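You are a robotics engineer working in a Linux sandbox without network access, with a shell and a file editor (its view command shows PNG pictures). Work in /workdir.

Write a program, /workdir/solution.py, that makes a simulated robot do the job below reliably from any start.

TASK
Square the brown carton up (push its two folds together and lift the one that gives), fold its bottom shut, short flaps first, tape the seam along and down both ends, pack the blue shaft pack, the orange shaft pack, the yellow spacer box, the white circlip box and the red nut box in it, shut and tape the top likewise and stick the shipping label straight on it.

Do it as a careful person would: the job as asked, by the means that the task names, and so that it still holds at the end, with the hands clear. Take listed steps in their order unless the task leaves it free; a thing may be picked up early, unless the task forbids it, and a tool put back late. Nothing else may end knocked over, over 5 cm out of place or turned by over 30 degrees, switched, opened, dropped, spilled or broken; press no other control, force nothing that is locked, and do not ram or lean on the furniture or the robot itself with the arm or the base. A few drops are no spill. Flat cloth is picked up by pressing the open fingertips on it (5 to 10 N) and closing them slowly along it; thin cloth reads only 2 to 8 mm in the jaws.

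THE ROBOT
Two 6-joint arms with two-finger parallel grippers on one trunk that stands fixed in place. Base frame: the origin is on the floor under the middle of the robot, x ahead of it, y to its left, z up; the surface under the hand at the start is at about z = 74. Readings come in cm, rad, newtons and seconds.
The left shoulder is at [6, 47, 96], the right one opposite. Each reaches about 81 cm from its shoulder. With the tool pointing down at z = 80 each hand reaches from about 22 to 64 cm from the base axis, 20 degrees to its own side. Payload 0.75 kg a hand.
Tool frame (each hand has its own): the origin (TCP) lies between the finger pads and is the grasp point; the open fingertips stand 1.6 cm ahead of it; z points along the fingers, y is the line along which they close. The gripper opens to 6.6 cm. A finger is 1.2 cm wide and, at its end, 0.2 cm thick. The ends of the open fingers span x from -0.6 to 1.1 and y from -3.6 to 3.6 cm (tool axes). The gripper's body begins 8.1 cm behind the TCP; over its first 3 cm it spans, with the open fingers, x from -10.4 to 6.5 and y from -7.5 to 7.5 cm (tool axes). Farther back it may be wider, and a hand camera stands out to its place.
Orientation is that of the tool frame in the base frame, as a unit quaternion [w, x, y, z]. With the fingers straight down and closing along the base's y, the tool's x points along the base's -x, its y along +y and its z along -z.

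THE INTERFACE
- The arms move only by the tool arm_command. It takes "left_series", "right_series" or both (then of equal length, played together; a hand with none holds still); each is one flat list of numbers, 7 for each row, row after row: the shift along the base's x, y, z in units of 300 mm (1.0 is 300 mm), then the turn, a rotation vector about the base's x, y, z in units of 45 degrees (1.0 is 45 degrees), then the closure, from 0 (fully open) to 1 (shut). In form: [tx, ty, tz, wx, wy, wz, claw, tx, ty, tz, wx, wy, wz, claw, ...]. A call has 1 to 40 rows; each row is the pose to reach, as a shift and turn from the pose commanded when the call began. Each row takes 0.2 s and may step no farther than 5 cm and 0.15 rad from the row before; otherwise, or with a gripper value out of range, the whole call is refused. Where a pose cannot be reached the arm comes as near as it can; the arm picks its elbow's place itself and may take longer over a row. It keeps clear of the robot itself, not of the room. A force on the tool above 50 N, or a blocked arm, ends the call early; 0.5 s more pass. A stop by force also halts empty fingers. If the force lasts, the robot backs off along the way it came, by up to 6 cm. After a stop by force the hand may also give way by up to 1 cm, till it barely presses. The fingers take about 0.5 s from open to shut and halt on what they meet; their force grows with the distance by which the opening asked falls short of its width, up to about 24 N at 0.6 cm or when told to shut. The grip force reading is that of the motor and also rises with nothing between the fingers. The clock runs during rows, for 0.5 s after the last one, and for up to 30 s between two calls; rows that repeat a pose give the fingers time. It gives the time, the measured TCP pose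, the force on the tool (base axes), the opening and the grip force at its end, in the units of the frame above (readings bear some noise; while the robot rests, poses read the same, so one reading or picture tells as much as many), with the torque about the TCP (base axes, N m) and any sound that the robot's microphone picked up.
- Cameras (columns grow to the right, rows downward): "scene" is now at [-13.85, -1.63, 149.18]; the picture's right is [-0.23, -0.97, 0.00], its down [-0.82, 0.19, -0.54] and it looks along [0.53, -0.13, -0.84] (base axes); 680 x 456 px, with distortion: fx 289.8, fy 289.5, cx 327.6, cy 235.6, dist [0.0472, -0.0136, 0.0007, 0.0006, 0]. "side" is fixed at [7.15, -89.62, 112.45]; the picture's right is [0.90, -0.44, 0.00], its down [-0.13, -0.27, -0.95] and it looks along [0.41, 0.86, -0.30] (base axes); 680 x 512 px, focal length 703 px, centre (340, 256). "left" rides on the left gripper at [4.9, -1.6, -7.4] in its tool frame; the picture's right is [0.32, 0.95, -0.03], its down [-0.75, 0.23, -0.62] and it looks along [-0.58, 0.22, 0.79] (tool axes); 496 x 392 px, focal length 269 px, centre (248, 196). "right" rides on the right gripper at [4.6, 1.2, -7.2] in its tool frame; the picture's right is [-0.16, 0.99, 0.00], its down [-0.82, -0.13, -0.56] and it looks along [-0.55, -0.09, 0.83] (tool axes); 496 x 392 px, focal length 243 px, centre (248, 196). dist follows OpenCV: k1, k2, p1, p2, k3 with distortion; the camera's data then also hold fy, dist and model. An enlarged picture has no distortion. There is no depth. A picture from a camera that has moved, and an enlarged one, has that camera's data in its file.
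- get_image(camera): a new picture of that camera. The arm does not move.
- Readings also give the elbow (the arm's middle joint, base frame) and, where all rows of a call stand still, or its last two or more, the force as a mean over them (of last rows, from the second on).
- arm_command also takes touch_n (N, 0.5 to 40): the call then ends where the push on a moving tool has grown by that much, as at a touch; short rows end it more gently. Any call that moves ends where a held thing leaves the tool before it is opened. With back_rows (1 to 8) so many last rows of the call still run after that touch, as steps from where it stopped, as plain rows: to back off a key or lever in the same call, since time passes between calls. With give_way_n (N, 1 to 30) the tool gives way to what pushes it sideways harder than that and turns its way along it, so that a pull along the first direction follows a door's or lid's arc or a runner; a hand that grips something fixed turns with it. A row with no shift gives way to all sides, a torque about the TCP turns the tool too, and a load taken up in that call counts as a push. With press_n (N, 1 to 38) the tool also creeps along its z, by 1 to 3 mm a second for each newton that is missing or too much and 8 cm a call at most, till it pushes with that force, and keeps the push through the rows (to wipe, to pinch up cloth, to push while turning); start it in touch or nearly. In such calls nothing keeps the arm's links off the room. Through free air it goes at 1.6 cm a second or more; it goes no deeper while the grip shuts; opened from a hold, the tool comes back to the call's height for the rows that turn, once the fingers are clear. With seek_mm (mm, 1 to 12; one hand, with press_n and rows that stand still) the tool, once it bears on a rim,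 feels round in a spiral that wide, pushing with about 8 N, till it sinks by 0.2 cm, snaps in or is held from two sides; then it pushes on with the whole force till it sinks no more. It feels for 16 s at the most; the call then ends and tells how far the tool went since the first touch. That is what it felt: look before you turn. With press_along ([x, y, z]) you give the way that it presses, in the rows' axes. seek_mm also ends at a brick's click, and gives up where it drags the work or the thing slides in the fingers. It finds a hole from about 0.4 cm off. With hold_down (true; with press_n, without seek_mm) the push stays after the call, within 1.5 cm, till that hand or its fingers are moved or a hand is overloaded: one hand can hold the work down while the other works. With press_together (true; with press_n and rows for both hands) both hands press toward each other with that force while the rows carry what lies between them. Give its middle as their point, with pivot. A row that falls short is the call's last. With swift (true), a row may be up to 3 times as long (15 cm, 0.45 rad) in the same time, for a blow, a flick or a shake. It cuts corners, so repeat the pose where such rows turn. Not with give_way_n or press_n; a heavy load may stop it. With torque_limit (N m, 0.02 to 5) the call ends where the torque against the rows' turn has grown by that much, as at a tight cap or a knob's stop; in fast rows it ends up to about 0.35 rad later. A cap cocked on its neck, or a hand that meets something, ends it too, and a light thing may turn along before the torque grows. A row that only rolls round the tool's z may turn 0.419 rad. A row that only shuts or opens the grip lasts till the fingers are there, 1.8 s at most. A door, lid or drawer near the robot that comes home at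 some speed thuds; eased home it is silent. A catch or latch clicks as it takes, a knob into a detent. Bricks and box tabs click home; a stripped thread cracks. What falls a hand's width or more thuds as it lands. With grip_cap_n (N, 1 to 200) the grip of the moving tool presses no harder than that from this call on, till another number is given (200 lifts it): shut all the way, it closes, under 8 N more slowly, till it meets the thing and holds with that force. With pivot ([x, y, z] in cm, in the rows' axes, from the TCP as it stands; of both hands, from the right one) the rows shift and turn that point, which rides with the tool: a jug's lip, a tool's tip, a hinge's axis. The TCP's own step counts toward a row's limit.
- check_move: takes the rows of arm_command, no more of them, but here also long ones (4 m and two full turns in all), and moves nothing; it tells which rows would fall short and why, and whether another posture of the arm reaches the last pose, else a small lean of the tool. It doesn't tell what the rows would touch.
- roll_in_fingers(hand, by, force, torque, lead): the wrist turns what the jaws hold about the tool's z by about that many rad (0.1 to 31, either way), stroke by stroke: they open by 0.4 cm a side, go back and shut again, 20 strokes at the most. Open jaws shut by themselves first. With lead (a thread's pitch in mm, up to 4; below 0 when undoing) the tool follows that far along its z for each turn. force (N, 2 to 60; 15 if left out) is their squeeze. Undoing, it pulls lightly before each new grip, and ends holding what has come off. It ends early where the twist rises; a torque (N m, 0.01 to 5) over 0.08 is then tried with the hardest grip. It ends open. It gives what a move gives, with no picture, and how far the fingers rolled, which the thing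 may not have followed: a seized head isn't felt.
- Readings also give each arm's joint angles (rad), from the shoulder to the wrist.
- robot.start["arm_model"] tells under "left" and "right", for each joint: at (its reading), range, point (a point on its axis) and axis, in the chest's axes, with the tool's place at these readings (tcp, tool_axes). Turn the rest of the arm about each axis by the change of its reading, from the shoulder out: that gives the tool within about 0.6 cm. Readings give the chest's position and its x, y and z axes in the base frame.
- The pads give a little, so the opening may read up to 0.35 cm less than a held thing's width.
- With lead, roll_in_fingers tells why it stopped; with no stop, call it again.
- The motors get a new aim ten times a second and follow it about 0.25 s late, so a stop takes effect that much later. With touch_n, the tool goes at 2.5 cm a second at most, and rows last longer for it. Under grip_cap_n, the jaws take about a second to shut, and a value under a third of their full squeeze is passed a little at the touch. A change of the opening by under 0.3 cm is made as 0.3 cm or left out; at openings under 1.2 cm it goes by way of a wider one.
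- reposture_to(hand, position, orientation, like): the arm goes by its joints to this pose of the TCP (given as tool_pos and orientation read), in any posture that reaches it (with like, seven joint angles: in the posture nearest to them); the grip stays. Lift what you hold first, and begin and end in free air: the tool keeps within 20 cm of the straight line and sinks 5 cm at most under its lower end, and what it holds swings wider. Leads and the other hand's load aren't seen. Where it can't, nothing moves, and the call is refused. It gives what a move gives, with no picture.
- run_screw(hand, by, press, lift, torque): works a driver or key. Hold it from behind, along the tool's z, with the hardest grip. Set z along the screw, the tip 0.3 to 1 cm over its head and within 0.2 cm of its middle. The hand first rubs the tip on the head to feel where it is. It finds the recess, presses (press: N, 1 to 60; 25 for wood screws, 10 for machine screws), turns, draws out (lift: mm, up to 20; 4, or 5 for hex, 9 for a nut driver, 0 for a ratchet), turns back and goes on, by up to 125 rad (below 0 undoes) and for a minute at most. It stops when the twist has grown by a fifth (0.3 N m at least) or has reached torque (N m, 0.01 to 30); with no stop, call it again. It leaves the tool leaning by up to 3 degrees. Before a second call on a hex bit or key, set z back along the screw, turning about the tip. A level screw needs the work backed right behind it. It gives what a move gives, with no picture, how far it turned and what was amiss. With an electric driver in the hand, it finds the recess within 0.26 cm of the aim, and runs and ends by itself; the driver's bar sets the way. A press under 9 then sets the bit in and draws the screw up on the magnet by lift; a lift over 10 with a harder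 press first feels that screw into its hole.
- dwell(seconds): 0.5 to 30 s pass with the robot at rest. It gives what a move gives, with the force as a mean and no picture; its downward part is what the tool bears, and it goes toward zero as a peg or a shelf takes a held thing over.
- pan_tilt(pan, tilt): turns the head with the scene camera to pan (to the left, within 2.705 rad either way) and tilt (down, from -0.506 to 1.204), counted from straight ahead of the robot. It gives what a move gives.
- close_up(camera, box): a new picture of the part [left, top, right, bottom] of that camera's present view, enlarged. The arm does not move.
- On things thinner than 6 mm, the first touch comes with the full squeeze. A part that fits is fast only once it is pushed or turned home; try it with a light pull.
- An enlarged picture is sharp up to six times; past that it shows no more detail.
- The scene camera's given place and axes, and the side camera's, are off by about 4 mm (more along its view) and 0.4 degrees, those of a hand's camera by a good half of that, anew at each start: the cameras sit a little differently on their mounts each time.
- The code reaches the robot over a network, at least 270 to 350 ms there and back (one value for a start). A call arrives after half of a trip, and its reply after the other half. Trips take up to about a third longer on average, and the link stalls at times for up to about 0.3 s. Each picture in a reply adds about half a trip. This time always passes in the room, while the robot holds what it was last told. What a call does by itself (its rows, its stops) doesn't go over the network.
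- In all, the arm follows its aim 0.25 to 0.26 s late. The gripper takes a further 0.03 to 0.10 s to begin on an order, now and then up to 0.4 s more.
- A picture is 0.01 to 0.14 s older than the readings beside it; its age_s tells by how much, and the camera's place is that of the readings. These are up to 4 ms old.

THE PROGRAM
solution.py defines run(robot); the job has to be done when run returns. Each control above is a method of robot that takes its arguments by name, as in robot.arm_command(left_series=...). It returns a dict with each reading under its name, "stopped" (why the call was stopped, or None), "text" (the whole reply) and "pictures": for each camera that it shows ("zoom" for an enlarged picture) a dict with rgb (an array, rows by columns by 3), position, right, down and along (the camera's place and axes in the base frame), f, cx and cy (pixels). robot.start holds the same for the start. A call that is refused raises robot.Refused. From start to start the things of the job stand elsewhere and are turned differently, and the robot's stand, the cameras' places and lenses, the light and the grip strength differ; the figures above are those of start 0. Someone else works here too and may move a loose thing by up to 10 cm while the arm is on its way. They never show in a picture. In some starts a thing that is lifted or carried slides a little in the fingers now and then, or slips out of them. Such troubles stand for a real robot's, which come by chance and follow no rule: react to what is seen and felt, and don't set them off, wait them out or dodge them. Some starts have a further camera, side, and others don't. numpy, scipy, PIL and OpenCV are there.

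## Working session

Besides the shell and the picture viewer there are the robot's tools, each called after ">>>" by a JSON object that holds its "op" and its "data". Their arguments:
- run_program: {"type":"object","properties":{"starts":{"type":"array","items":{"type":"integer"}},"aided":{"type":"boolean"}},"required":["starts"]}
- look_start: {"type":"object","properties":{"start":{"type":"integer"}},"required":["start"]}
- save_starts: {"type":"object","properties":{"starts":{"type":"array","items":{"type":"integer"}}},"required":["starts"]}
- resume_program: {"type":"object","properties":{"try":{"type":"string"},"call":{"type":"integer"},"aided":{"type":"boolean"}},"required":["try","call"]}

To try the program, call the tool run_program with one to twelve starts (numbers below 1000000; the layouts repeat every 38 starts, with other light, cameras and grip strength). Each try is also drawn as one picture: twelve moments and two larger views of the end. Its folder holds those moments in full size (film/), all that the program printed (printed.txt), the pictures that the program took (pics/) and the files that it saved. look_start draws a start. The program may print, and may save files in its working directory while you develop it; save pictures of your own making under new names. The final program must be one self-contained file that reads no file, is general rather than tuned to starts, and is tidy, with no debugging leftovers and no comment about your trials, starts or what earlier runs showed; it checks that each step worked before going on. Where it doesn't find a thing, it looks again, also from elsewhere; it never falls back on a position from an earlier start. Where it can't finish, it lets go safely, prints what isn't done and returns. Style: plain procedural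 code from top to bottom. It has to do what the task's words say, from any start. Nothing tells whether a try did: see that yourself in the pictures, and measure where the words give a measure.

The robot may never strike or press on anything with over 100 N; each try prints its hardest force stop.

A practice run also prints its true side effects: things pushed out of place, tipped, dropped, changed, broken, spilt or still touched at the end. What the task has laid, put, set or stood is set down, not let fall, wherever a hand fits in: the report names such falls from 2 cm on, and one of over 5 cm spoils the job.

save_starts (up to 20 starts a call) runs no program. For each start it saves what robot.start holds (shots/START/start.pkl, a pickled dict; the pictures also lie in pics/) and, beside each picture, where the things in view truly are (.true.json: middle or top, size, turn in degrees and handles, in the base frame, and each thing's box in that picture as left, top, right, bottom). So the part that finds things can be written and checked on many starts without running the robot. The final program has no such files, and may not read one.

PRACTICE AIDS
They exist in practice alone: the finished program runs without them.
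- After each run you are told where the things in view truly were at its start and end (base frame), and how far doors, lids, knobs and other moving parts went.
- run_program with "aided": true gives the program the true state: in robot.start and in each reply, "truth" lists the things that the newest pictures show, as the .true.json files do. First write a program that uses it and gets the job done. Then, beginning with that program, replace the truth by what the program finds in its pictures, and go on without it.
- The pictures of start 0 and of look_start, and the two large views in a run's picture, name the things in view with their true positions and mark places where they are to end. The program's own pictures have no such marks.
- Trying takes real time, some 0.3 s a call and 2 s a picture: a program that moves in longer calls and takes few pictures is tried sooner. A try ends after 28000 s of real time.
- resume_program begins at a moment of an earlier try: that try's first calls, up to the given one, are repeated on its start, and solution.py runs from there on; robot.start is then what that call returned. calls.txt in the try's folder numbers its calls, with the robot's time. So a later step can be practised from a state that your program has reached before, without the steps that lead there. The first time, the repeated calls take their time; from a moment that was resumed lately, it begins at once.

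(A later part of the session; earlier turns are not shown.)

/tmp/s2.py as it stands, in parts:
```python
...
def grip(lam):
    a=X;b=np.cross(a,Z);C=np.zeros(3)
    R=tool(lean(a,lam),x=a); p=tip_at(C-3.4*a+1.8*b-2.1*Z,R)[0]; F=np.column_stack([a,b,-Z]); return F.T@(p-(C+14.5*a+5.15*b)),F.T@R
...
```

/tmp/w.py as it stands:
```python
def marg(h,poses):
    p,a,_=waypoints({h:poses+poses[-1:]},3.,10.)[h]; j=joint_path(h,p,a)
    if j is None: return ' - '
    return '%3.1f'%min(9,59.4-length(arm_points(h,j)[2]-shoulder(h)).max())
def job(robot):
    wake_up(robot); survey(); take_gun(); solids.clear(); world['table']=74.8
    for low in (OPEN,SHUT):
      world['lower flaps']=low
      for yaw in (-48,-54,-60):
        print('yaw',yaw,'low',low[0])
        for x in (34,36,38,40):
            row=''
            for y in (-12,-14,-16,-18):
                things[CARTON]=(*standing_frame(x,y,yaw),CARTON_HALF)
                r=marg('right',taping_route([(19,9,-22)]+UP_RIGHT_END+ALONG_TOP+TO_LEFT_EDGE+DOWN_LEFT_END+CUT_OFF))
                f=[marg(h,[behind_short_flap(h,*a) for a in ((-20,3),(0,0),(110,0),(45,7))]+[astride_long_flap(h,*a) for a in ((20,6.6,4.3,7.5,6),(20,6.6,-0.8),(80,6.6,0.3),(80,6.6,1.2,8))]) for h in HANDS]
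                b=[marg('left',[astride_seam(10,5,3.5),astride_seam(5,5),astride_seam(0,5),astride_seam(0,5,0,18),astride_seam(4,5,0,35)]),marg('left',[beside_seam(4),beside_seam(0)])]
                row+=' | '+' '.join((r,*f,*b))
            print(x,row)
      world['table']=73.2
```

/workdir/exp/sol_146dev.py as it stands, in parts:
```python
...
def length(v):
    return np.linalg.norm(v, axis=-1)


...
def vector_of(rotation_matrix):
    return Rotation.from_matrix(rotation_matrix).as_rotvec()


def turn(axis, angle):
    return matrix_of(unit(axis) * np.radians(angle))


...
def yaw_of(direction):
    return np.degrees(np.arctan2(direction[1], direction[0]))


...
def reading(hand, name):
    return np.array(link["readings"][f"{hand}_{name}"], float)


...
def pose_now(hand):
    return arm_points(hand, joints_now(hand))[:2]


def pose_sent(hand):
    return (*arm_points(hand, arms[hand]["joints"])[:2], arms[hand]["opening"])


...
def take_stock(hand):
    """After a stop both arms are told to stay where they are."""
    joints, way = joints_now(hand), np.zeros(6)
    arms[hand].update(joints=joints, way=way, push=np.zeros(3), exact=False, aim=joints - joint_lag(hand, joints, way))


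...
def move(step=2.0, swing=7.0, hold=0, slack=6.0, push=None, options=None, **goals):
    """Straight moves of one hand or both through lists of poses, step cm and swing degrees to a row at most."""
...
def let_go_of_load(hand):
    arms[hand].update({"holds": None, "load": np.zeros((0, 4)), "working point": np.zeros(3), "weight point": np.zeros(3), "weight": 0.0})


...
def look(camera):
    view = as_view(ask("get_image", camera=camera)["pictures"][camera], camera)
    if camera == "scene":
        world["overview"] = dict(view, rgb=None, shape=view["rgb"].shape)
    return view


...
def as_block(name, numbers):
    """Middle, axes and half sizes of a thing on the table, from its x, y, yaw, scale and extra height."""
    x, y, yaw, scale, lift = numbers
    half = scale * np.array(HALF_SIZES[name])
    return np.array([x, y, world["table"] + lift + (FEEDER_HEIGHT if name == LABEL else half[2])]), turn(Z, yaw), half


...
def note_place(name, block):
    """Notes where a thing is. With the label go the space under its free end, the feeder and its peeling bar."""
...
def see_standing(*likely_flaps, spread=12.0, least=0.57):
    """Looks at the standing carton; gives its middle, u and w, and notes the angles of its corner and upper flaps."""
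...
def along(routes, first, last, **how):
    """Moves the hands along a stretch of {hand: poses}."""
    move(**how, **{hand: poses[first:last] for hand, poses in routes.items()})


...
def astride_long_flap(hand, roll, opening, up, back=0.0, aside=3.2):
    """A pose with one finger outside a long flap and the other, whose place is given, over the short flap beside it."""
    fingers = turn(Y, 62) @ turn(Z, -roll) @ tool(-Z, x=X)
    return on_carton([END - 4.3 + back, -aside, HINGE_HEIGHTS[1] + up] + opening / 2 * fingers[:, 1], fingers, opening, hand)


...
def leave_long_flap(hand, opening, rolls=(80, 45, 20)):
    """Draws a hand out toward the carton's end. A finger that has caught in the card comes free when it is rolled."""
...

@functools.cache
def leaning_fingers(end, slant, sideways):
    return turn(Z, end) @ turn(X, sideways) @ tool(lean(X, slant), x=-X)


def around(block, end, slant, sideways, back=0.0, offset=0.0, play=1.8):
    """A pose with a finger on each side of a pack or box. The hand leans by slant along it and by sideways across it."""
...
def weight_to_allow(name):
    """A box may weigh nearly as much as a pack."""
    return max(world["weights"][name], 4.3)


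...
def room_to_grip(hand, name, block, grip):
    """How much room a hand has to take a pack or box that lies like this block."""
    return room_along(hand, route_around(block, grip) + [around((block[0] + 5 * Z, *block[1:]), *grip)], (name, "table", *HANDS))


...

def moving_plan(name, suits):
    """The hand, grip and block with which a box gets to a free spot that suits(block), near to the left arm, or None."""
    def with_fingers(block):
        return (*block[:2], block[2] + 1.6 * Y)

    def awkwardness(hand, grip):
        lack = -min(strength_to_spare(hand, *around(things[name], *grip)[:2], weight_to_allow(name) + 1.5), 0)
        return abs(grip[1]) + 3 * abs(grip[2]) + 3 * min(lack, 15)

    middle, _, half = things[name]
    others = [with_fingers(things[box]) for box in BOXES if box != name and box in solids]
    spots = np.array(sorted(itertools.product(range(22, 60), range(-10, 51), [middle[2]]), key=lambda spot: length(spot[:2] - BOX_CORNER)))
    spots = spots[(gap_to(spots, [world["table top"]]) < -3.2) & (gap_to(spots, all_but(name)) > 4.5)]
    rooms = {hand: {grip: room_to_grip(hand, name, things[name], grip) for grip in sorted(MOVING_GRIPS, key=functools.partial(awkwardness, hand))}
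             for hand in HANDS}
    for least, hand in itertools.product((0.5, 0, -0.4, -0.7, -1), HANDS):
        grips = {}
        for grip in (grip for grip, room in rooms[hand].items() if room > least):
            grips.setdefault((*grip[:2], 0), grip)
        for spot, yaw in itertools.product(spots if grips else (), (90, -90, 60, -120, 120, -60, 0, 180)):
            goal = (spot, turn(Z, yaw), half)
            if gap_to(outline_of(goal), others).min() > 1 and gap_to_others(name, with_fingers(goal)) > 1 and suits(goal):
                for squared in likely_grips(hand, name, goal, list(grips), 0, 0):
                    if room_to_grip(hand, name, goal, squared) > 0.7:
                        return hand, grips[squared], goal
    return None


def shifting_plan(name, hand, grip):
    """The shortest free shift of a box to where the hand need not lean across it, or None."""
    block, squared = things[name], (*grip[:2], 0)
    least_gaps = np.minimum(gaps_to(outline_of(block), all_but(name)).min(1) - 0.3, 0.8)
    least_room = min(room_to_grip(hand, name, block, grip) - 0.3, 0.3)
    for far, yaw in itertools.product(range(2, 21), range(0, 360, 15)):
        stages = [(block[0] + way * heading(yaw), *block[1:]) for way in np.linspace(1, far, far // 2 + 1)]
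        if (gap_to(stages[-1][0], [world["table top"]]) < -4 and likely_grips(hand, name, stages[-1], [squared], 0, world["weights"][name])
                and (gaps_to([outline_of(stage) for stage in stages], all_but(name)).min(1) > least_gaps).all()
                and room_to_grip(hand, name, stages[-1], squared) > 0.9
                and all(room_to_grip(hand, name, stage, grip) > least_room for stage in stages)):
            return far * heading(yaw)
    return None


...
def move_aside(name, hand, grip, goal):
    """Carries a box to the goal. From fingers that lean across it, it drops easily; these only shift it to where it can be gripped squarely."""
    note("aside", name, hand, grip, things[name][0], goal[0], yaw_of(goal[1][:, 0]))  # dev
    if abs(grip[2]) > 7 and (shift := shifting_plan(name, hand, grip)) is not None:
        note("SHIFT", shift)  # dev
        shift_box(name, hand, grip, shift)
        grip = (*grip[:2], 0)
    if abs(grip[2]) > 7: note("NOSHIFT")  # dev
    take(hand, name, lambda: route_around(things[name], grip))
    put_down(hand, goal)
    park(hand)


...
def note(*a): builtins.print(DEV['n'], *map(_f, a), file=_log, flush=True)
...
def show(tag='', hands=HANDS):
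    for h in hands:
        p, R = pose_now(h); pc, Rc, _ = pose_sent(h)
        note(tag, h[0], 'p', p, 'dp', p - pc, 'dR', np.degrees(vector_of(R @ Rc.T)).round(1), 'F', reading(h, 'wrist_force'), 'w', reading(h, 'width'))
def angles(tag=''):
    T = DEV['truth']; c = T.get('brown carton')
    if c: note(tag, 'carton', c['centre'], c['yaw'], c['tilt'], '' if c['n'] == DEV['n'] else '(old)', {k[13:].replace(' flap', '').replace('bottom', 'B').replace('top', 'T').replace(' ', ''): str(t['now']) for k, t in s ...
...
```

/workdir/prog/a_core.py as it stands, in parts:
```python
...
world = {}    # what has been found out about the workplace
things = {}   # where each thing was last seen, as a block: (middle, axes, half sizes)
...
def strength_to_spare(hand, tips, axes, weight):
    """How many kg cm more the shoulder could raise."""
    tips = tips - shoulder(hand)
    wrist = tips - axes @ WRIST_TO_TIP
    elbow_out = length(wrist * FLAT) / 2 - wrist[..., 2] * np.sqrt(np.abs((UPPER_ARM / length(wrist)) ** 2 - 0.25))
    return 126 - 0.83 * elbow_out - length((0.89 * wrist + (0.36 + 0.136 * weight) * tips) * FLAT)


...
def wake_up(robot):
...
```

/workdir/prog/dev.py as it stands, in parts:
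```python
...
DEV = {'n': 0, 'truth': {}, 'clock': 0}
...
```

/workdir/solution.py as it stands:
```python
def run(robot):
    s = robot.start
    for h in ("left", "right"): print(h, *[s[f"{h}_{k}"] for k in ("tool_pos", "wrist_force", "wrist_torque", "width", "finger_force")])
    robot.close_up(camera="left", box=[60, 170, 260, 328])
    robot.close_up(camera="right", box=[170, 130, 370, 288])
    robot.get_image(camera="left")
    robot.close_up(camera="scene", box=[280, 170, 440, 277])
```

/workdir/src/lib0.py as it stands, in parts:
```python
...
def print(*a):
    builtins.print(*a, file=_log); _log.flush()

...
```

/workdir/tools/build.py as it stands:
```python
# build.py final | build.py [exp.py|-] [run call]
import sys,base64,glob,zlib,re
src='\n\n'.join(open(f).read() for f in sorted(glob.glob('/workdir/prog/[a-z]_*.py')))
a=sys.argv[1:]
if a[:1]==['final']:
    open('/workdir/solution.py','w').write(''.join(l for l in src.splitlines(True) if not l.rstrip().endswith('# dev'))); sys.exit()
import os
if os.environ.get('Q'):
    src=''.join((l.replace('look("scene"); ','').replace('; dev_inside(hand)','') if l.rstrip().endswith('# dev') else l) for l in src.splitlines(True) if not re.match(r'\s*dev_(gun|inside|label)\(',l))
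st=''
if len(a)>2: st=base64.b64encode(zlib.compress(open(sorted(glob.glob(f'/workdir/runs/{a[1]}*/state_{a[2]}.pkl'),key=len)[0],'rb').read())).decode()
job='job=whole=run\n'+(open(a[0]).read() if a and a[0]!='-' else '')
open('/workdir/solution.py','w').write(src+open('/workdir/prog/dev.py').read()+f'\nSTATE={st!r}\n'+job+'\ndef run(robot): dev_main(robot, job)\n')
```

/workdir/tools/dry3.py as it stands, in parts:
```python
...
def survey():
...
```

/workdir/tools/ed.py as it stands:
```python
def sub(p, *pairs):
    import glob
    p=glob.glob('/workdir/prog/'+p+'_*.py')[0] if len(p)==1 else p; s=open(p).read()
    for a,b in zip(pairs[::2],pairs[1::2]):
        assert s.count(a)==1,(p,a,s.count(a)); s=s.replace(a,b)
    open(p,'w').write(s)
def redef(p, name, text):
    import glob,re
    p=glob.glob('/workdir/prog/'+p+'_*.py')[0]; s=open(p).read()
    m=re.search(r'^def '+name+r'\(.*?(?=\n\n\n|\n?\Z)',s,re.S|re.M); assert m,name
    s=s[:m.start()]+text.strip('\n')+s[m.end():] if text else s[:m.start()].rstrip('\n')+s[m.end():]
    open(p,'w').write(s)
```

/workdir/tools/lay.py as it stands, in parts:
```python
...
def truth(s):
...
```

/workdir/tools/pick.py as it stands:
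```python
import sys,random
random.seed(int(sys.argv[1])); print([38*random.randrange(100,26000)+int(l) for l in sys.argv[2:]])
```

View /workdir/v/a.png

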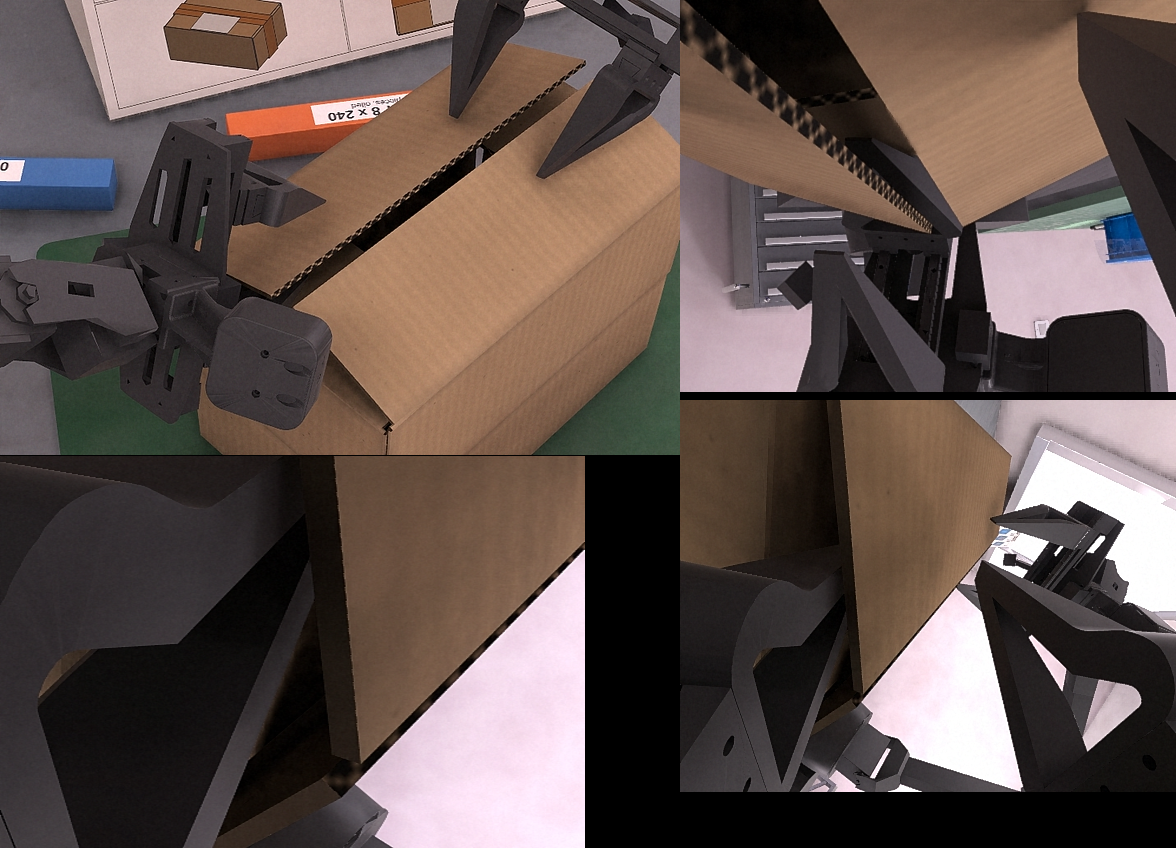

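```bash
cd /workdir && grep -n "^def fit_carton" -A22 prog/*.py | cut -d- -f3-; grep -n "^def standing_frame" -A6 prog/*.py | cut -d- -f3-; cat > exp/stick3.py <<'E'
def adopt(robot):
    link['readings']={k:v for k,v in robot.start.items() if k.startswith(HANDS)}
    for h in HANDS:
        let_go_of_load(h); take_stock(h); a=arms[h]; a['opening']=min(reading(h,'width'),6.6); a['push']=0*Z
def job(robot):
    adopt(robot); h='left'
    p,R,_=pose_sent(h); q,Q,_=astride_long_flap(h,80,4.5,0.35,0); m,ax,half=things[CARTON]
    T=turn(Z,yaw_of(R[:,2])-yaw_of(Q[:,2])); things[CARTON]=(p+T@(m-q),T@ax,half); note('frame',things[CARTON][0],np.degrees(vector_of(R@(T@Q).T)))
    look('scene'); angles('start')
    for roll in (80,45,20):
        route = [astride_long_flap(h, roll, 4.5, up, back) for up, back in ((0.35, 0), (4.5 / 8.5, 0), (0.75, 2.5), (1.2, 8))]
        c0=np.array(DEV['truth'][CARTON]['centre'])
        move(step=0.4, swing=4, hold=1, **{h: route[:1]}); look('scene'); angles('rolled'); show()
        move(step=1, **{h: route[1:3]}); look('scene'); angles('back'); show()
        d=(np.array(DEV['truth'][CARTON]['centre'])-c0)*FLAT; things[CARTON]=(things[CARTON][0]+d,*things[CARTON][1:])
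        if length(d)<1.2: break
    move(step=1, **{h: route[3:]}); look('scene'); angles('out'); show()
E
python3 tools/build.py exp/stick3.py 133_start170 272
```

```text
prog/f_square.py:10:def fit_carton(blocks, guesses, spread, least=0.57):
    """Fits blocks(numbers) to a new picture of the carton, and searches for it if need be. The numbers begin with x, y and yaw."""
    def shape(numbers):
        return as_parts(blocks(numbers))

    def fitted(border, groups):
        view = look_closely(np.vstack([part for group in groups for part in shape(group[0])]), border)
        fit = max((best_fit(view, "brown", hidden_part(view), shape, group, spread, 0.35) for group in groups), key=lambda fit: fit[1] * fit[2])
        dev_view("carton", view, parts=shape(fit[0]), guesses=guesses); note("carton fit", *fit); angles()  # dev
        return fit[0], fit[1] * (fit[2] > 0.3)

    numbers, agreement = fitted(5, [[guess] for guess in guesses])
    if agreement < 0.7:
        steps = (0, 3.5, -3.5, 7, -7, 10.5, -10.5)
        shifts = np.pad(list(itertools.product(steps, steps, (0, 15, -15))), ((0, 0), (0, len(spread) - 3)))
        numbers, agreement = fitted(5, [[fitted(15, [guess + shifts for guess in guesses])[0]], [numbers]])
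    if agreement < least:
        raise Trouble("the carton is not as expected")
    solids[CARTON] = blocks(numbers)
    return numbers


def lying_frame(x, y, yaw, corner_angle, tilt=0.0):
prog/g_carry.py:3:def standing_frame(x, y, yaw):
    """Middle and axes of the standing carton: on its open flaps or, once it is turned over, on its bottom."""
    return np.array([x, y, world["table"] + MAT + (HINGE_HEIGHTS[0] + FLAP if world["lower flaps"] == OPEN else CARTON_HALF[2])]), turn(Z, yaw)


def note_standing(place):
    things[CARTON] = (*standing_frame(*place), CARTON_HALF)
```

>>> {"op": "resume_program", "data": {"try": "146_start201755", "call": 262, "aided": true}}

```text
start 201755: the program ran to its end; ended at 614 s after 11 calls; force stops 0; side effects: ct carton back bottom is still touched; ct carton front bottom is still touched; picture: runs/149_start201755/film.png
truly, at the start (base frame, cm): brown carton middle [41.9, -8.0, 73.9], turned -89.0 degrees; blue shaft pack middle [61.2, 15.3, 74.9], turned -100.0 degrees; brown carton inside top [37.4, -8.1, 82.1], turned -89.0 degrees; orange shaft pack middle [62.0, -18.4, 74.9], turned 91.0 degrees; yellow spacer box middle [29.4, 11.2, 75.6], turned 25.0 degrees; white circlip box middle [35.4, 31.5, 75.5], turned -34.0 degrees; red nut box middle [38.9, 17.2, 75.5], turned -65.0 degrees; shipping label middle [47.7, 28.5, 81.1], turned -88.0 degrees; brown carton front bottom flap middle [32.8, -8.2, 73.9], turned to 0.0 degrees (shut 90.0, open 0.0); brown carton left bottom flap middle [33.0, -2.7, 74.6], turned to 0.0 degrees (shut 90.0, open 0.0); label feeder middle [50.3, 28.6, 77.3], turned -88.0 degrees; brown carton back bottom flap middle [33.2, -24.2, 74.9], turned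 to 0.0 degrees (shut 90.0, open 0.0); brown carton left wall middle [41.8, -2.4, 74.6], turned to 2.0 degrees (shut 90.0, open 0.0); brown carton back wall middle [42.3, -23.9, 74.9], turned to 178.0 degrees (shut 90.0, open 0.0); brown carton right bottom flap middle [33.7, -29.7, 74.2], turned to -0.0 degrees (shut 90.0, open 0.0); brown carton left top flap middle [50.5, -2.2, 74.6], turned to 0.0 degrees (shut 90.0, open 0.0)
truly, at the end (base frame, cm): brown carton middle [30.0, -19.6, 86.9], turned -56.0 degrees; blue shaft pack middle [61.2, 15.3, 74.9], turned -100.0 degrees; brown carton inside top [36.7, -15.0, 91.4], turned -56.0 degrees; orange shaft pack middle [62.7, -18.4, 74.9], turned 91.0 degrees; yellow spacer box middle [29.0, 23.9, 75.5], turned 180.0 degrees; white circlip box middle [35.4, 31.5, 75.5], turned -34.0 degrees; red nut box middle [25.5, 31.9, 75.5], turned 0.0 degrees; shipping label middle [47.7, 28.5, 81.1], turned -88.0 degrees; brown carton right bottom flap middle [42.1, -22.9, 91.7], turned to 88.4 degrees (shut 90.0, open 0.0); brown carton front bottom flap middle [33.1, -17.5, 93.6], turned to 66.7 degrees (shut 90.0, open 0.0); brown carton back bottom flap middle [40.4, -12.4, 93.6], turned to 65.9 degrees (shut 90.0, open 0.0); brown carton left bottom flap middle [31.3, -7.0, 91.7], turned to 88.4 degrees (shut 90.0, open 0.0); brown carton left wall middle [29.0, -3.7, 86.9], turned to 90.2 degrees (shut 90.0, open 0.0); brown carton right wall middle [44.4, -26.3, 86.9], turned to 90.2 degrees (shut 90.0, open 0.0); brown carton back wall middle [43.4, -10.3, 86.9], turned to 89.8 degrees (shut 90.0, open 0.0); brown carton left top flap middle [29.0, -3.7, 78.2], turned to -0.0 degrees (shut 90.0, open 0.0)
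truly, parts that move: brown carton front bottom flap turns from 90 (shut) to 0 (open) degrees: 0 at the start, 0 to 70 on the way, 66.7 at the end; brown carton left bottom flap turns from 90 (shut) to 0 (open) degrees: 0 at the start, 0 to 91.5 on the way, 88.4 at the end; brown carton back bottom flap turns from 90 (shut) to 0 (open) degrees: 0 at the start, 0 to 69.8 on the way, 65.9 at the end; brown carton left wall turns from 90 (shut) to 0 (open) degrees: 2 at the start, 2 to 91.3 on the way, 90.2 at the end; brown carton back wall turns from 90 (shut) to 0 (open) degrees: 178 at the start, 88.7 to 178 on the way, 89.8 at the end; brown carton right bottom flap turns from 90 (shut) to 0 (open) degrees: -0 at the start, -0 to 89 on the way, 88.4 at the end; brown carton left top flap turns from 90 (shut) to 0 (open) degrees: 0 at the start, 0 to 0 on the way, -0 at the end; brown carton right wall turns from 90 (shut) to 0 (open) degrees: 91.3 at the start, 89.8 to 91.3 on the way, 90.2 at the end
```

```bash
cd /workdir && cut -c1-220 runs/149_*/log.txt
```

```text
272 frame [ 36.23 -17.2   86.52] [-0.38  2.77  1.38]
273 start carton (31.10 -21.90 86.90) -55.00 90  {backB:68.9 frontB:69.8}
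275 rolled carton (31.20 -21.80 86.90) -56.00 90  {backB:69.0 frontB:70.0}
275  l p [34.97 -8.17 93.72] dp [0.29 0.07 0.19] dR [-0.3  0.1  0.2] F [ 2.5 -4.2 -3.7] w 4.61
275  r p [ 39.79 -20.39  94.34] dp [ 0.03 -0.03 -0.  ] dR [ 0.  -0.1  0. ] F [ 2.1 -0.5 10. ] w 6.61
277 back carton (30.20 -19.90 87.10) -55.00 90  {backB:69.8 frontB:69.2}
277  l p [33.95 -6.19 93.96] dp [ 0.64 -0.06  0.03] dR [-0.3 -0.   0.7] F [  8.8 -15.8  -9.2] w 4.58
277  r p [ 39.65 -20.03  94.42] dp [-0.12  0.33  0.08] dR [ 0.5 -0.1  0.3] F [ 0.6  2.8 11.1] w 6.58
279 rolled carton (30.10 -20.10 87.10) -54.00 90  {backB:66.0 frontB:67.4 rightB:88.3}
279  l p [34.53 -5.56 93.57] dp [-0.1  -0.23  0.59] dR [ 1.  -1.8 -0.4] F [-4.3 -1.3 -0.3] w 4.61
279  r p [ 39.84 -20.1   94.7 ] dp [0.07 0.25 0.36] dR [ 1.2 -0.5  0.1] F [ 2.7 -0.2 14.4] w 6.61
281 back carton (30.00 -19.60 86.90) -56.00 90  {backB:65.4 frontB:66.7 leftB:88.4}
281  l p [33.86 -3.32 93.96] dp [ 0.6  -0.08  0.58] dR [ 0.3 -0.7  0.6] F [  6.4 -11.7  -5.2] w 4.55
281  r p [ 39.65 -19.87  94.7 ] dp [-0.12  0.49  0.36] dR [ 1.2 -0.4  0.4] F [ 0.2  2.4 13.3] w 6.61
283 out carton (30.00 -19.60 86.90) -56.00 90  {backB:65.9 frontB:66.7 leftB:88.4 rightB:88.4}
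283  l p [30.86  1.37 95.01] dp [ 0.6  -0.01  1.18] dR [-0.5 -1.2  0.7] F [ 5.5 -8.4 -2.1] w 4.55
283  r p [ 39.65 -19.9   94.67] dp [-0.12  0.45  0.33] dR [ 1.  -0.4  0.3] F [-0.7  2.4 11.3] w 6.61
283 CKPT end t 613.80 cpu 0.53
```

```bash
cd /workdir && python3 - <<'E'
exec(open('/workdir/tools/ed.py').read())
redef('h','leave_long_flap','''def leave_long_flap(hand, opening, rolls=(80, 45, 20)):
    """Draws a hand out toward the carton's end.

    A finger that has caught in the card stays behind or takes the carton along. It comes free when it is rolled.
    """
    def route(roll):
        return [astride_long_flap(hand, roll, opening, up, back) for up, back in ((0.35, 0), (opening / 8.5, 0), (0.75, 2.5), (1.2, 8))]

    for roll in rolls:
        move(step=0.4, swing=4, hold=1, push={hand: 0 * Z}, **{hand: route(roll)[:1]})
        move(step=1, **{hand: route(roll)[1:3]})
        with contextlib.suppress(Trouble):
            see_standing(world["upper flaps"], (45, 88, 68, 90), (68, 88, 68, 90))
        behind = abs((pose_now(hand)[0] - route(roll)[2][0]) @ things[CARTON][1][:, 0])
        show("leaving", [hand]); note("behind", hand, behind)  # dev
        if behind < 1.2:
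            break
        note("RETRY finger caught")  # dev
    move(step=1, **{hand: route(roll)[3:]})
''')
E
grep -h leaving runs/13[0-3]_*/log.txt runs/129_*/log.txt | cut -c1-150; cat tools/dryall.sh tools/w.py; ls shots | wc -l; ls shots/11; python3 tools/pick.py 1 11 11 11 11 11 11 13 0 1 2 3 4 5 6 7 8 9 10 12
```

```text
250 leaving r p [ 41.58 -24.37  96.48] dp [-1.48  2.86 -0.14] dR [1.2 1.4 3. ] F [-20.5  22.   -3.2] w 6.53
254 leaving r p [ 41.62 -28.31  95.98] dp [-0.24  0.27  0.17] dR [ 0.5 -0.3  0.5] F [-11.4   2.6   3.5] w 6.56
262 leaving l p [36.81 -6.04 95.54] dp [ 0.09  0.02 -0.16] dR [ 0.1 -0.2  0.1] F [  5.9 -10.6  -3.6] w 4.45
#!/bin/bash
# dryall.sh exp.py [starts]: two processes; output sorted in /tmp/all.txt
cd /workdir; E=$1; shift; S=${@:-$(seq 0 37)}; export OMP_NUM_THREADS=1 OPENBLAS_NUM_THREADS=1; rm -f /tmp/dry_*.txt
echo $S | tr ' ' '\n' | xargs -P2 -I{} sh -c "timeout ${T:-200} python3 -u tools/dry3.py $E {} > /tmp/dry_{}.txt 2>&1"
for s in $S; do echo "[$s] $(sed 's/ shaft pack//; s/ spacer box\| circlip box\| nut box//; s/.run:[0-9]*., //g; s/.dev_trouble:[0-9]*., //; s/^ *//' /tmp/dry_$s.txt | tr '\n' ';')"; done > /tmp/all.txt
def note(*a):
    if a[0]=='roomiest':
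        r=[x for x in a[1:] if isinstance(x,float)]
        if min(r)<float(os.environ.get('R',0)): print(DEV.get('stage','')[:12],*map(_f,a[1:]))
    if V and re.search(V,str(a[0])): print(*map(_f,a))
def dev_steps(steps):
    for n in PACKS: world['weights'][n]=float(os.environ.get('S',5.5))
    return [s for s in steps if not (os.environ.get('NP') and 'packing the' in s[0])]
def dev_trouble(t): raise t
job=run
38
pics
start.pkl
python3.13: can't open file '/workdir/tools/pick.py': [Errno 2] No such file or directory
```

```bash
cd /workdir && diff -r prog prog_134 | grep -c '^[<>]'; grep -n "SQUEEZE_PER" prog/*.py | cut -c1-100; ls exp/crack.py; cat > tools/pick.py <<'E'
import sys,random
random.seed(int(sys.argv[1])); print([38*random.randrange(100,26000)+int(l) for l in sys.argv[2:]])
E
python3 tools/pick.py 1 11 11 11 11 11 11 13 0 1 2 3 4 5 6 7 8 9 10 12; cat tools/dry3.py; ls shots/11/pics
```

```text
27
prog/i_take.py:7:SQUEEZE_PER_WEIGHT = {**dict(zip(PACKS, (3.0, 2.55))), **dict.fromkeys(BOXES, 3.3)}
prog/i_take.py:57:    set_jaws(0, [hand], 200 if name == GUN else float(np.clip(SQUEEZE_PER_WEIGHT[n
exp/crack.py
[171087, 712549, 954837, 82357, 321415, 150605, 620705, 951330, 563465, 591814, 815141, 476486, 985877, 265208, 120657, 611276, 39073, 489184, 542652]
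# dry3.py exp.py starts... : ideal robot, vision replaced by expectation
import sys; A=sys.argv[1:]
exec(open('/workdir/tools/env.py').read())
sys.path.insert(0,'/workdir/tools'); from lay import truth
V=os.environ.get('V')
def note(*a):
    if V and re.search(V,str(a[0])): print('  ',*map(_f,a))
def show(*a): pass
def angles(*a): pass
def ckpt(n=''): DEV['stage']=n
class Rb:
    Refused=KeyError
    def rd(s): return dict(link['readings'],text='',stopped=None,clock=Rb.t,pictures=dict(Rb.start['pictures'],zoom=Rb.start['pictures']['scene']))
    def arm_command(s,**kw):
        for h in HANDS:
            if h+'_series' in kw:
                r=np.array(kw[h+'_series']).reshape(-1,7); r=np.vstack([np.zeros(7),r]); R=matrix_of(r[:,3:6]*np.pi/4)
                assert len(r)<=41 and length(np.diff(r[:,:3],axis=0)).max()*30<=5 and angle_between(R[1:],R[:-1]).max()<=0.15,'step'
        Rb.t+=0.2*len(r)+0.7
        return s.rd()
    def __getattr__(s,n): return lambda **kw:s.rd()
def dev_moved(h,row,stop,o): link['readings'][h+'_joint angles']=list(np.insert(row[6:12],2,0)); link['readings'][h+'_width']=max(row[21],0.25)
def survey():
    T=truth(Rb.s); world['table']=T['yellow spacer box']['foot_top_z'][0] if 'yellow spacer box' in T else 74; world['table felt']=True
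    solids["back of the table"] = [([102, 0, 90], np.eye(3), [25, 100, 25])]; look('scene')
    for n in HALF_SIZES:
        t=T.get(n.replace('white ship','ship'))
        if not t: continue
        c=np.array(t['centre'])+(8*heading(t['yaw']) if n==CARTON else 0); yaw=t['yaw']+90*(n==LABEL)
        if n!=GUN and heading(yaw)@(X if n==LABEL else -Y)<0: yaw+=180
        note_place(n,as_block(n,[*c[:2],yaw,t['size'][0]/7.44 if n in BOXES else 1,0]))
    note_place(GUN,as_block(GUN,[*json.load(open('/workdir/tools/guns.json'))[str(Rb.s)],1,0])); m=json.load(open('/workdir/tools/mats.json'))[str(Rb.s)]; note_table(np.array([*m[:2],world['table']]),turn(Z,m[2]))
    try: feel_table()
    except Trouble as e:
        if 'not felt' not in str(e): raise

def find(n): return things[n]
def fit_carton(blocks,guesses,spread,least=0):
    if len(guesses)==7 and guesses[0][3]>95: guesses=guesses[1:]
    solids[CARTON]=blocks(guesses[0]); return guesses[0]
if os.path.exists('/workdir/tools/fakes.py'): exec(open('/workdir/tools/fakes.py').read())
exec(open(A[0]).read())
for s in (range(38) if A[1]=='all' else map(int,A[1:])):
    Rb.s=s; Rb.t=0; Rb.start=pickle.load(open(f'/workdir/shots/{s}/start.pkl','rb')); DEV['n']=0; DEV.pop('left',0); t0=time.time()
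    try: job(Rb()); print(s,'ok',round(Rb.t),DEV['n'],round(time.time()-t0,1))
    except Trouble as e: snap(); print(s,'TROUBLE',e,[f'{f.name}:{f.lineno}' for f in traceback.extract_tb(e.__traceback__)][1:])
000_left.json
000_left.png
000_left.true.json
000_right.json
000_right.png
000_right.true.json
000_scene.json
000_scene.png
000_scene.true.json
000_side.json
000_side.png
000_side.true.json
```

>>> {"op": "save_starts", "data": {"starts": [84941,171087,712549,954837,82357,321415,150605,620705,951330,563465,591814,815141,476486,985877,265208,120657,611276,39073,489184,542652]}}

```text
shots/84941: start.pkl, pics/000_scene.true.json, pics/000_right.true.json, pics/000_left.true.json, pics/000_side.true.json
shots/171087: start.pkl, pics/000_scene.true.json, pics/000_right.true.json, pics/000_left.true.json, pics/000_side.true.json
shots/712549: start.pkl, pics/000_scene.true.json, pics/000_right.true.json, pics/000_left.true.json, pics/000_side.true.json
shots/954837: start.pkl, pics/000_scene.true.json, pics/000_right.true.json, pics/000_left.true.json, pics/000_side.true.json
shots/82357: start.pkl, pics/000_scene.true.json, pics/000_right.true.json, pics/000_left.true.json, pics/000_side.true.json
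shots/321415: start.pkl, pics/000_scene.true.json, pics/000_right.true.json, pics/000_left.true.json, pics/000_side.true.json
shots/150605: start.pkl, pics/000_scene.true.json, pics/000_right.true.json, pics/000_left.true.json, pics/000_side.true.json
shots/620705: start.pkl, pics/000_scene.true.json, pics/000_right.true.json, pics/000_left.true.json, pics/000_side.true.json
shots/951330: start.pkl, pics/000_scene.true.json, pics/000_right.true.json, pics/000_left.true.json, pics/000_side.true.json
shots/563465: start.pkl, pics/000_scene.true.json, pics/000_right.true.json, pics/000_left.true.json, pics/000_side.true.json
shots/591814: start.pkl, pics/000_scene.true.json, pics/000_right.true.json, pics/000_left.true.json, pics/000_side.true.json
shots/815141: start.pkl, pics/000_scene.true.json, pics/000_right.true.json, pics/000_left.true.json, pics/000_side.true.json
shots/476486: start.pkl, pics/000_scene.true.json, pics/000_right.true.json, pics/000_left.true.json, pics/000_side.true.json
shots/985877: start.pkl, pics/000_scene.true.json, pics/000_right.true.json, pics/000_left.true.json, pics/000_side.true.json
shots/265208: start.pkl, pics/000_scene.true.json, pics/000_right.true.json, pics/000_left.true.json, pics/000_side.true.json
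shots/120657: start.pkl, pics/000_scene.true.json, pics/000_right.true.json, pics/000_left.true.json, pics/000_side.true.json
shots/611276: start.pkl, pics/000_scene.true.json, pics/000_right.true.json, pics/000_left.true.json, pics/000_side.true.json
shots/39073: start.pkl, pics/000_scene.true.json, pics/000_right.true.json, pics/000_left.true.json, pics/000_side.true.json
shots/489184: start.pkl, pics/000_scene.true.json, pics/000_right.true.json, pics/000_left.true.json, pics/000_side.true.json
shots/542652: start.pkl, pics/000_scene.true.json, pics/000_right.true.json, pics/000_left.true.json, pics/000_side.true.json
```

```bash
cd /workdir && cat > tools/far.py <<'E'
import sys,os,numpy as np
sys.path.insert(0,'/workdir/tools'); from lay import truth
N=['yellow spacer box','white circlip box','red nut box']; rows=[]
for s in sorted(map(int,os.listdir('/workdir/shots'))):
    T=truth(s); P=[np.array(T[n]['centre'][:2]) for n in N if n in T]
    if P: rows.append((round(max(np.hypot(*(p-[6,47])) for p in P),1),s,s%38,[tuple(p.round().astype(int).tolist()) for p in P]))
print(len(rows))
for r in sorted(rows)[::-1][:int(sys.argv[1])]: print(*r)
E
python3 tools/far.py 14; python3 - <<'E'
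from PIL import Image
Image.open('/workdir/shots/84941/pics/000_scene.png').crop((150,60,500,290)).resize((1050,690),Image.LANCZOS).save('/workdir/v/a.png')
E
```

```text
58
69.3 954837 11 [(36, 29), (50, 10), (66, 12)]
69.3 712549 11 [(36, 29), (50, 10), (66, 12)]
69.3 321415 11 [(36, 29), (50, 10), (66, 12)]
69.3 171087 11 [(36, 29), (50, 10), (66, 12)]
69.3 150605 11 [(36, 29), (50, 10), (66, 12)]
69.3 84941 11 [(36, 29), (50, 10), (66, 12)]
69.3 82357 11 [(36, 29), (50, 10), (66, 12)]
69.3 11 11 [(36, 29), (50, 10), (66, 12)]
63.4 24 24 [(49, 0), (46, 14), (35, 11)]
63.1 36 36 [(50, 2), (47, 13), (34, 18)]
60.6 476486 4 [(41, 11), (48, 3), (33, 12)]
60.6 4 4 [(41, 11), (48, 3), (33, 12)]
58.5 31 31 [(39, 9), (49, 7), (46, 20)]
56.2 37 37 [(43, 4), (43, 24), (45, 13)]
```

View /workdir/v/a.png

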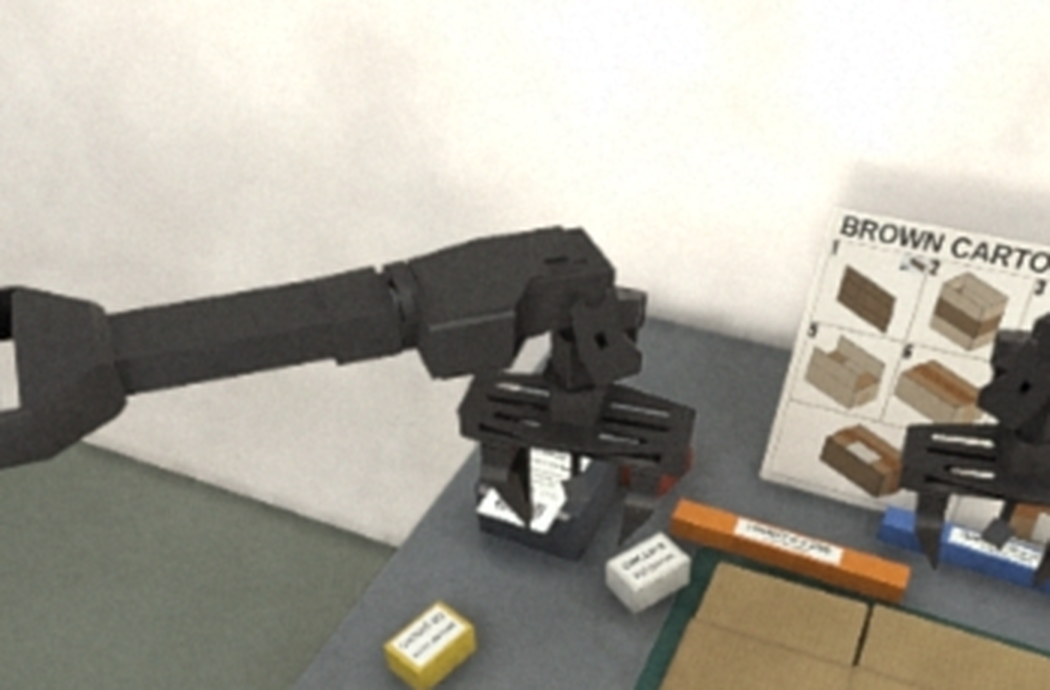

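```bash
cd /workdir && grep -n "^def strength_to_spare" -A14 prog/a_core.py | cut -d- -f2-; grep -n "^def held_up_by" -A4 prog/*.py | cut -d- -f3-; cat > exp/t.py <<'E'
def job(robot):
    wake_up(robot); survey(); name=BOXES[2]; h='left'
    note_place(BOXES[1],as_block(BOXES[1],[29.9,22.4,60,1,0]))
    print(things[name][0],things[name][2])
    R=sorted(((room_to_grip(h,name,things[name],g),g) for g in MOVING_GRIPS),reverse=True)
    for r,g in R[:14]: print(round(r,2),g,np.round(strength_to_spare(h,*around(things[name],*g)[:2],0),1))
    for w in (3,4,5,6,7,9):
        world['weights'][name]=w
        p=moving_plan(name,lambda b:True); print(w,p[:2],p[2][0],shifting_plan(name,*p[:2]))
E
python3 tools/build.py - && timeout 500 python3 tools/dry3.py exp/t.py 11; for f in runs/1[0-2]*_start11/log.txt runs/1[0-2]*_start49/log.txt; do echo $f; grep -A8 "aside red" $f | grep -E "aside|grip|trial|lifted|weighed" | cut -c1-170 | head -6; done
```

```text
203:def strength_to_spare(hand, tips, axes, weight):
    """How many kg cm more the shoulder could raise."""
    tips = tips - shoulder(hand)
    wrist = tips - axes @ WRIST_TO_TIP
    elbow_out = length(wrist * FLAT) / 2 - wrist[..., 2] * np.sqrt(np.abs((UPPER_ARM / length(wrist)) ** 2 - 0.25))
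    return 126 - 0.83 * elbow_out - length((0.89 * wrist + (0.36 + 0.136 * weight) * tips) * FLAT)


def clearance(hand, joints, opening, ignore=()):
    """For each posture, the least gap between the arm and the table, the robot and all solids."""
    points, radii = arm_balls(hand, joints, opening)
    x, y, z = np.moveaxis(points, -1, 0)
    platform = np.hypot(np.maximum(x - PLATFORM_FRONT, 0), np.maximum(z - PLATFORM_TOP, 0))
    turrets = np.hypot(np.maximum(np.hypot(x - 6, np.abs(y) - 47) - 8.7, 0), np.maximum(z - 98, 0))
    gaps = [platform - 1.2, turrets - 1.2, gap_to(points, all_but(*ignore))]
prog/a_core.py:264:def held_up_by(hand):
    """How far a hand has stayed above the pose that it was sent to."""
    return pose_now(hand)[0][2] - pose_sent(hand)[0][2]


[65.8  12.   75.68] [3.55 2.39 1.78]
-0.08 (0, 32, 0) 23.7
-0.16 (0, 32, 7) 23.7
-0.26 (0, 40, 7) 26.2
-0.26 (0, 32, 13) 23.7
-0.41 (0, 40, 13) 26.4
-0.44 (0, 32, -7) 24.0
-0.46 (0, 40, 20) 26.4
-0.59 (0, 40, 26) 26.4
-0.6 (0, 40, 0) 26.0
-1.03 (0, 32, -13) 24.4
-1.16 (0, 48, 26) 28.9
-1.17 (0, 48, 13) 28.5
-1.19 (0, 40, -7) 26.5
-1.35 (0, 48, 20) 28.8
3 ('left', (0, 32, 0)) [43.   34.   75.68] None
4 ('left', (0, 32, 0)) [43.   34.   75.68] None
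5 ('left', (0, 32, 0)) [43.   34.   75.68] None
6 ('left', (0, 32, 0)) [43.   34.   75.68] None
7 ('left', (0, 32, 0)) [43.   34.   75.68] None
9 ('left', (0, 32, 0)) [43.   34.   75.68] None
11 ok 28 13 2.0
runs/105_start11/log.txt
160 aside red nut box left (0 40 20) [66.2  11.73 75.55] [44.   34.   75.55] -60.00
165 TROUBLE the fingers do not get round the red nut box (make_room:2346 clear_boxes:2338 move_aside:2316 take:1715 grasp:1710 close_on:1694)
182 aside red nut box left (0 40 20) [66.2  11.74 75.55] [44.   34.   75.55] -60.00
187 TROUBLE the fingers do not get round the red nut box (make_room:2346 clear_boxes:2338 move_aside:2316 take:1715 grasp:1710 close_on:1694)
204 aside red nut box left (0 40 20) [66.2  11.74 75.55] [44.   34.   75.55] -60.00
209 TROUBLE the fingers do not get round the red nut box (make_room:2346 clear_boxes:2338 move_aside:2316 take:1715 grasp:1710 close_on:1694)
runs/109_start11/log.txt
174 aside red nut box left (0 40 26) [66.3  11.78 75.56] [43.   35.   75.56] -120.00
179 TROUBLE the fingers do not get round the red nut box (make_room:2397 clear_boxes:2389 move_aside:2367 take:1761 grasp:1756 close_on:1740)
196 aside red nut box left (0 40 26) [66.43 11.9  75.56] [43.   35.   75.56] -120.00
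201 TROUBLE the fingers do not get round the red nut box (make_room:2397 clear_boxes:2389 move_aside:2367 take:1761 grasp:1756 close_on:1740)
218 aside red nut box left (0 40 26) [66.43 11.9  75.56] [43.   35.   75.56] -120.00
223 TROUBLE the fingers do not get round the red nut box (make_room:2397 clear_boxes:2389 move_aside:2367 take:1761 grasp:1756 close_on:1740)
runs/110_start11/log.txt
159 aside red nut box left (0 40 7) [66.43 11.8  75.54] [43.   35.   75.54] -120.00
162 TROUBLE the red nut box was moved (make_room:2428 clear_boxes:2420 move_aside:2398 take:1774 grasp:1767 come_around:1720 check_unmoved:1710)
runs/111_start49/log.txt
159 aside red nut box left (0 32 -7) [66.32 11.81 75.53] [43.   35.   75.53] 60.00
165 grip red nut box l p [66.9  11.39 75.07] dp [-0.12  0.05  0.19] dR [ 0.2 -0.2 -0.2] F [-4.   2.3  0.1] w 4.92
166 trial l p [66.82 11.33 76.72] dp [-0.2  -0.01 -0.16] dR [ 0.1  0.3 -0.2] F [ 20.6 -11.1  -8.3] w 4.92
167 lifted l p [66.84 11.38 79.77] dp [-0.18  0.04 -0.11] dR [ 0.5  0.4 -0.3] F [ 0.8  0.7 -7.6] w 4.92
```

```bash
cd /workdir && python3 - <<'E'
exec(open('/workdir/tools/ed.py').read())
sub('l','''def moving_plan(name, suits):
''','''def can_lift(hand, name, grip, share=1.0):
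    """Whether a hand has the strength to lift a box where it lies, if it weighs this share of what is reckoned."""
    return strength_to_spare(hand, *around(things[name], *grip)[:2], share * world["weights"][name]) > 0


def moving_plan(name, suits):
''','''    middle, _, half = things[name]
    others = [with_fingers''','''    @functools.cache
    def movable(hand, grip):
        return can_lift(hand, name, grip, 0.75) or shifting_plan(name, hand, grip) is not None

    middle, _, half = things[name]
    others = [with_fingers''','''rooms[hand].items() if room > least):''','''rooms[hand].items() if room > least and movable(hand, grip)):''',
'''to where the hand need not lean across it, or None."""''','''to where the hand can lift it and need not lean across it, or None."""''',
'''    for far, yaw in itertools.product(range(2, 21), range(0, 360, 15)):''','''    for weight, far, yaw in itertools.product((weight_to_allow(name), world["weights"][name]), range(2, 21), range(0, 360, 15)):''',
'''[squared], 0, world["weights"][name])''','''[squared], 0, weight)''',
'''    """Carries a box to the goal. From fingers that lean across it, it drops easily; these only shift it to where it can be gripped squarely."""''',
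'''    """Carries a box to the goal. One that is too heavy at its reach, or would drop from fingers that lean across it, is first shifted nearer."""''',
'''    if abs(grip[2]) > 7 and (shift :=''','''    if (abs(grip[2]) > 7 or not can_lift(hand, name, grip)) and (shift :=''')
E
cat tools/fakes.py | head -40; (cat tools/w.py; echo "LIKELY_WEIGHTS.update({n:float(os.environ.get('B',0)) or LIKELY_WEIGHTS[n] for n in BOXES[::2]})") > tools/wb.py; python3 tools/build.py - ; for b in 3 3.9 5.5; do B=$b V='aside|SHIFT|draw|rake|plan' timeout 170 python3 tools/dry3.py tools/wb.py 11 | cut -c1-170; done
```

```text
def explain(hand,poses,ignore=AT_WORK):
    points,axes,op=waypoints({hand:poses+poses[-1:]},3.0,10.0)[hand]; o=postures_for(hand,points,axes); m=joint_margin(o)
    for k in range(len(o)): print(hand,points[k],o[k,0],o[k,1,3:],m[k],clearance(hand,o[k,:1],op.max(),ignore))
if os.environ.get('X'):
    _mr=most_room
    def most_room(hand,options,route,ignore=(),enough=1.5):
        options=list(options); r=_mr(hand,options,route,ignore,enough)
        if r[0]<0: print(r); explain(hand,route(*r[1]),ignore); sys.exit()
        return r
def spotted(n,*a):
    note_place(n,things[n]); return True
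def dev_gun(*a): pass
def gripped(*a): return True
def heard(s): return 9
def see_in_hand(h): pass
def dev_inside(h): pass
def worst(hand,poses,ignore=AT_WORK):
    p,a,op=waypoints({hand:poses+poses[-1:]},3.0,10.0)[hand]; j=joint_path(hand,p,a)
    if j is None:
        o=postures_for(hand,p,a); m=joint_margin(o).max(1); k=m.argmin(); return 'unreach %d/%d'%(k,len(m)),o[k,0].round(2),round(m[k],2)
    c=clearance(hand,j,op.max(),ignore); k=c.argmin(); P,r=arm_balls(hand,j[k:k+1],op.max()); P=P[0]
    g={n:gap_to(P,b)-r for n,b in solids.items() if n not in ignore}; g['plat']=np.hypot(np.maximum(P[:,0]-18,0),np.maximum(P[:,2]-83.5,0))-1.2-r
    if 'table' not in ignore: g['table']=P[:,2]-world['table']-r
    n=min(g,key=lambda n:g[n].min()); return '%.1f at %d/%d'%(c[k],k,len(c)),n,int(g[n].argmin()),round(float(g[n].min()),1)
def dev_label(t): pass

def snap(extra=()):
    k=4; im=np.full((290,400,3),255,np.uint8)
    def px(p): return np.int32(np.c_[(55-p[:,1])*k,(86-p[:,0])*k])
    def poly(b,c,t=-1):
        h=cv2.convexHull(px(corners_of(*b))); cv2.fillConvexPoly(im,h,c) if t<0 else cv2.polylines(im,[h],True,c,1)
    col={'blue':(0,80,255),'orange':(255,140,0),'yellow':(220,200,0),'white':(150,150,150),'red':(230,0,0),'brown':(200,160,110)}
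    poly(world['table top'],(232,232,240)); poly(world['mat'],(200,230,200))
    for n in things:
        for b in solids.get(n,[]): poly(b,(40,40,40) if n==LABEL else col[n.split()[0]],1 if b[2][2]<0.1 else -1)
    for P in ('packing place','taping place'): poly((*standing_frame(*world[P]),CARTON_HALF),(0,150,0),1)
    for b in extra: poly(b,(255,0,255),1)
    for h in HANDS: cv2.circle(im,px(shoulder(h)[None])[0].tolist(),int(58*k),(170,170,255),1)
    cv2.putText(im,str(Rb.s),(3,285),0,0.6,(0,0,0),2); cv2.rectangle(im,(0,0),(399,289),(0,0,0),1); np.save(f'/tmp/snap_{Rb.s}.npy',im)
confirmed=spotted
aside white circlip box left (0 16 0) [49.7  10.   75.68] [29.   22.   75.68] 60.00
aside red nut box left (0 32 0) [65.8  12.   75.68] [43.   34.   75.68] -60.00
draw blue shaft pack right 10.82 ppR (0 12 0)
plan blue shaft pack (right (0 0 13) (0 -2.50 -4.50) 0)
draw orange shaft pack right 10.82 pppppp (180 12 0)
plan orange shaft pack (right (180 8 -7) (0 2.50 -4.50) 8)
plan yellow spacer box (left (0 24 -7) (8.80 0 -1.70) 28)
plan white circlip box (left (0 -8 0) (-8.20 0 -1.70) -8)
plan red nut box (left (0 8 0) (0.30 0 -1.70) 8)
11 ok 1263 472 12.9
aside white circlip box left (0 16 0) [49.7  10.   75.68] [29.   22.   75.68] 60.00
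aside yellow spacer box left (0 0 0) [35.9  28.7  75.68] [31.   32.   75.68] 90.00
aside white circlip box left (0 0 0) [29.   22.   75.68] [30.   23.   75.68] 90.00
draw blue shaft pack right 10.82 ppR (0 12 0)
plan blue shaft pack (right (0 0 13) (0 -2.50 -4.50) 0)
draw orange shaft pack right 10.82 pppppp (180 12 0)
plan orange shaft pack (right (180 8 -7) (0 2.50 -4.50) 8)
plan yellow spacer box (left (0 32 0) (8.80 0 -1.70) 32)
plan white circlip box (left (0 -8 0) (-8.20 0 -1.70) -8)
rake red nut box (left (0 0 12.66 54 1))
draw red nut box left 2.13 RRRpRRRR (0 36 18)
aside red nut box left (0 24 26) [61.86  8.55 75.68] [31.   32.   75.68] 90.00
NOSHIFT
plan red nut box (left (0 8 0) (0.30 0 -1.70) 8)
11 ok 1398 537 31.7
```

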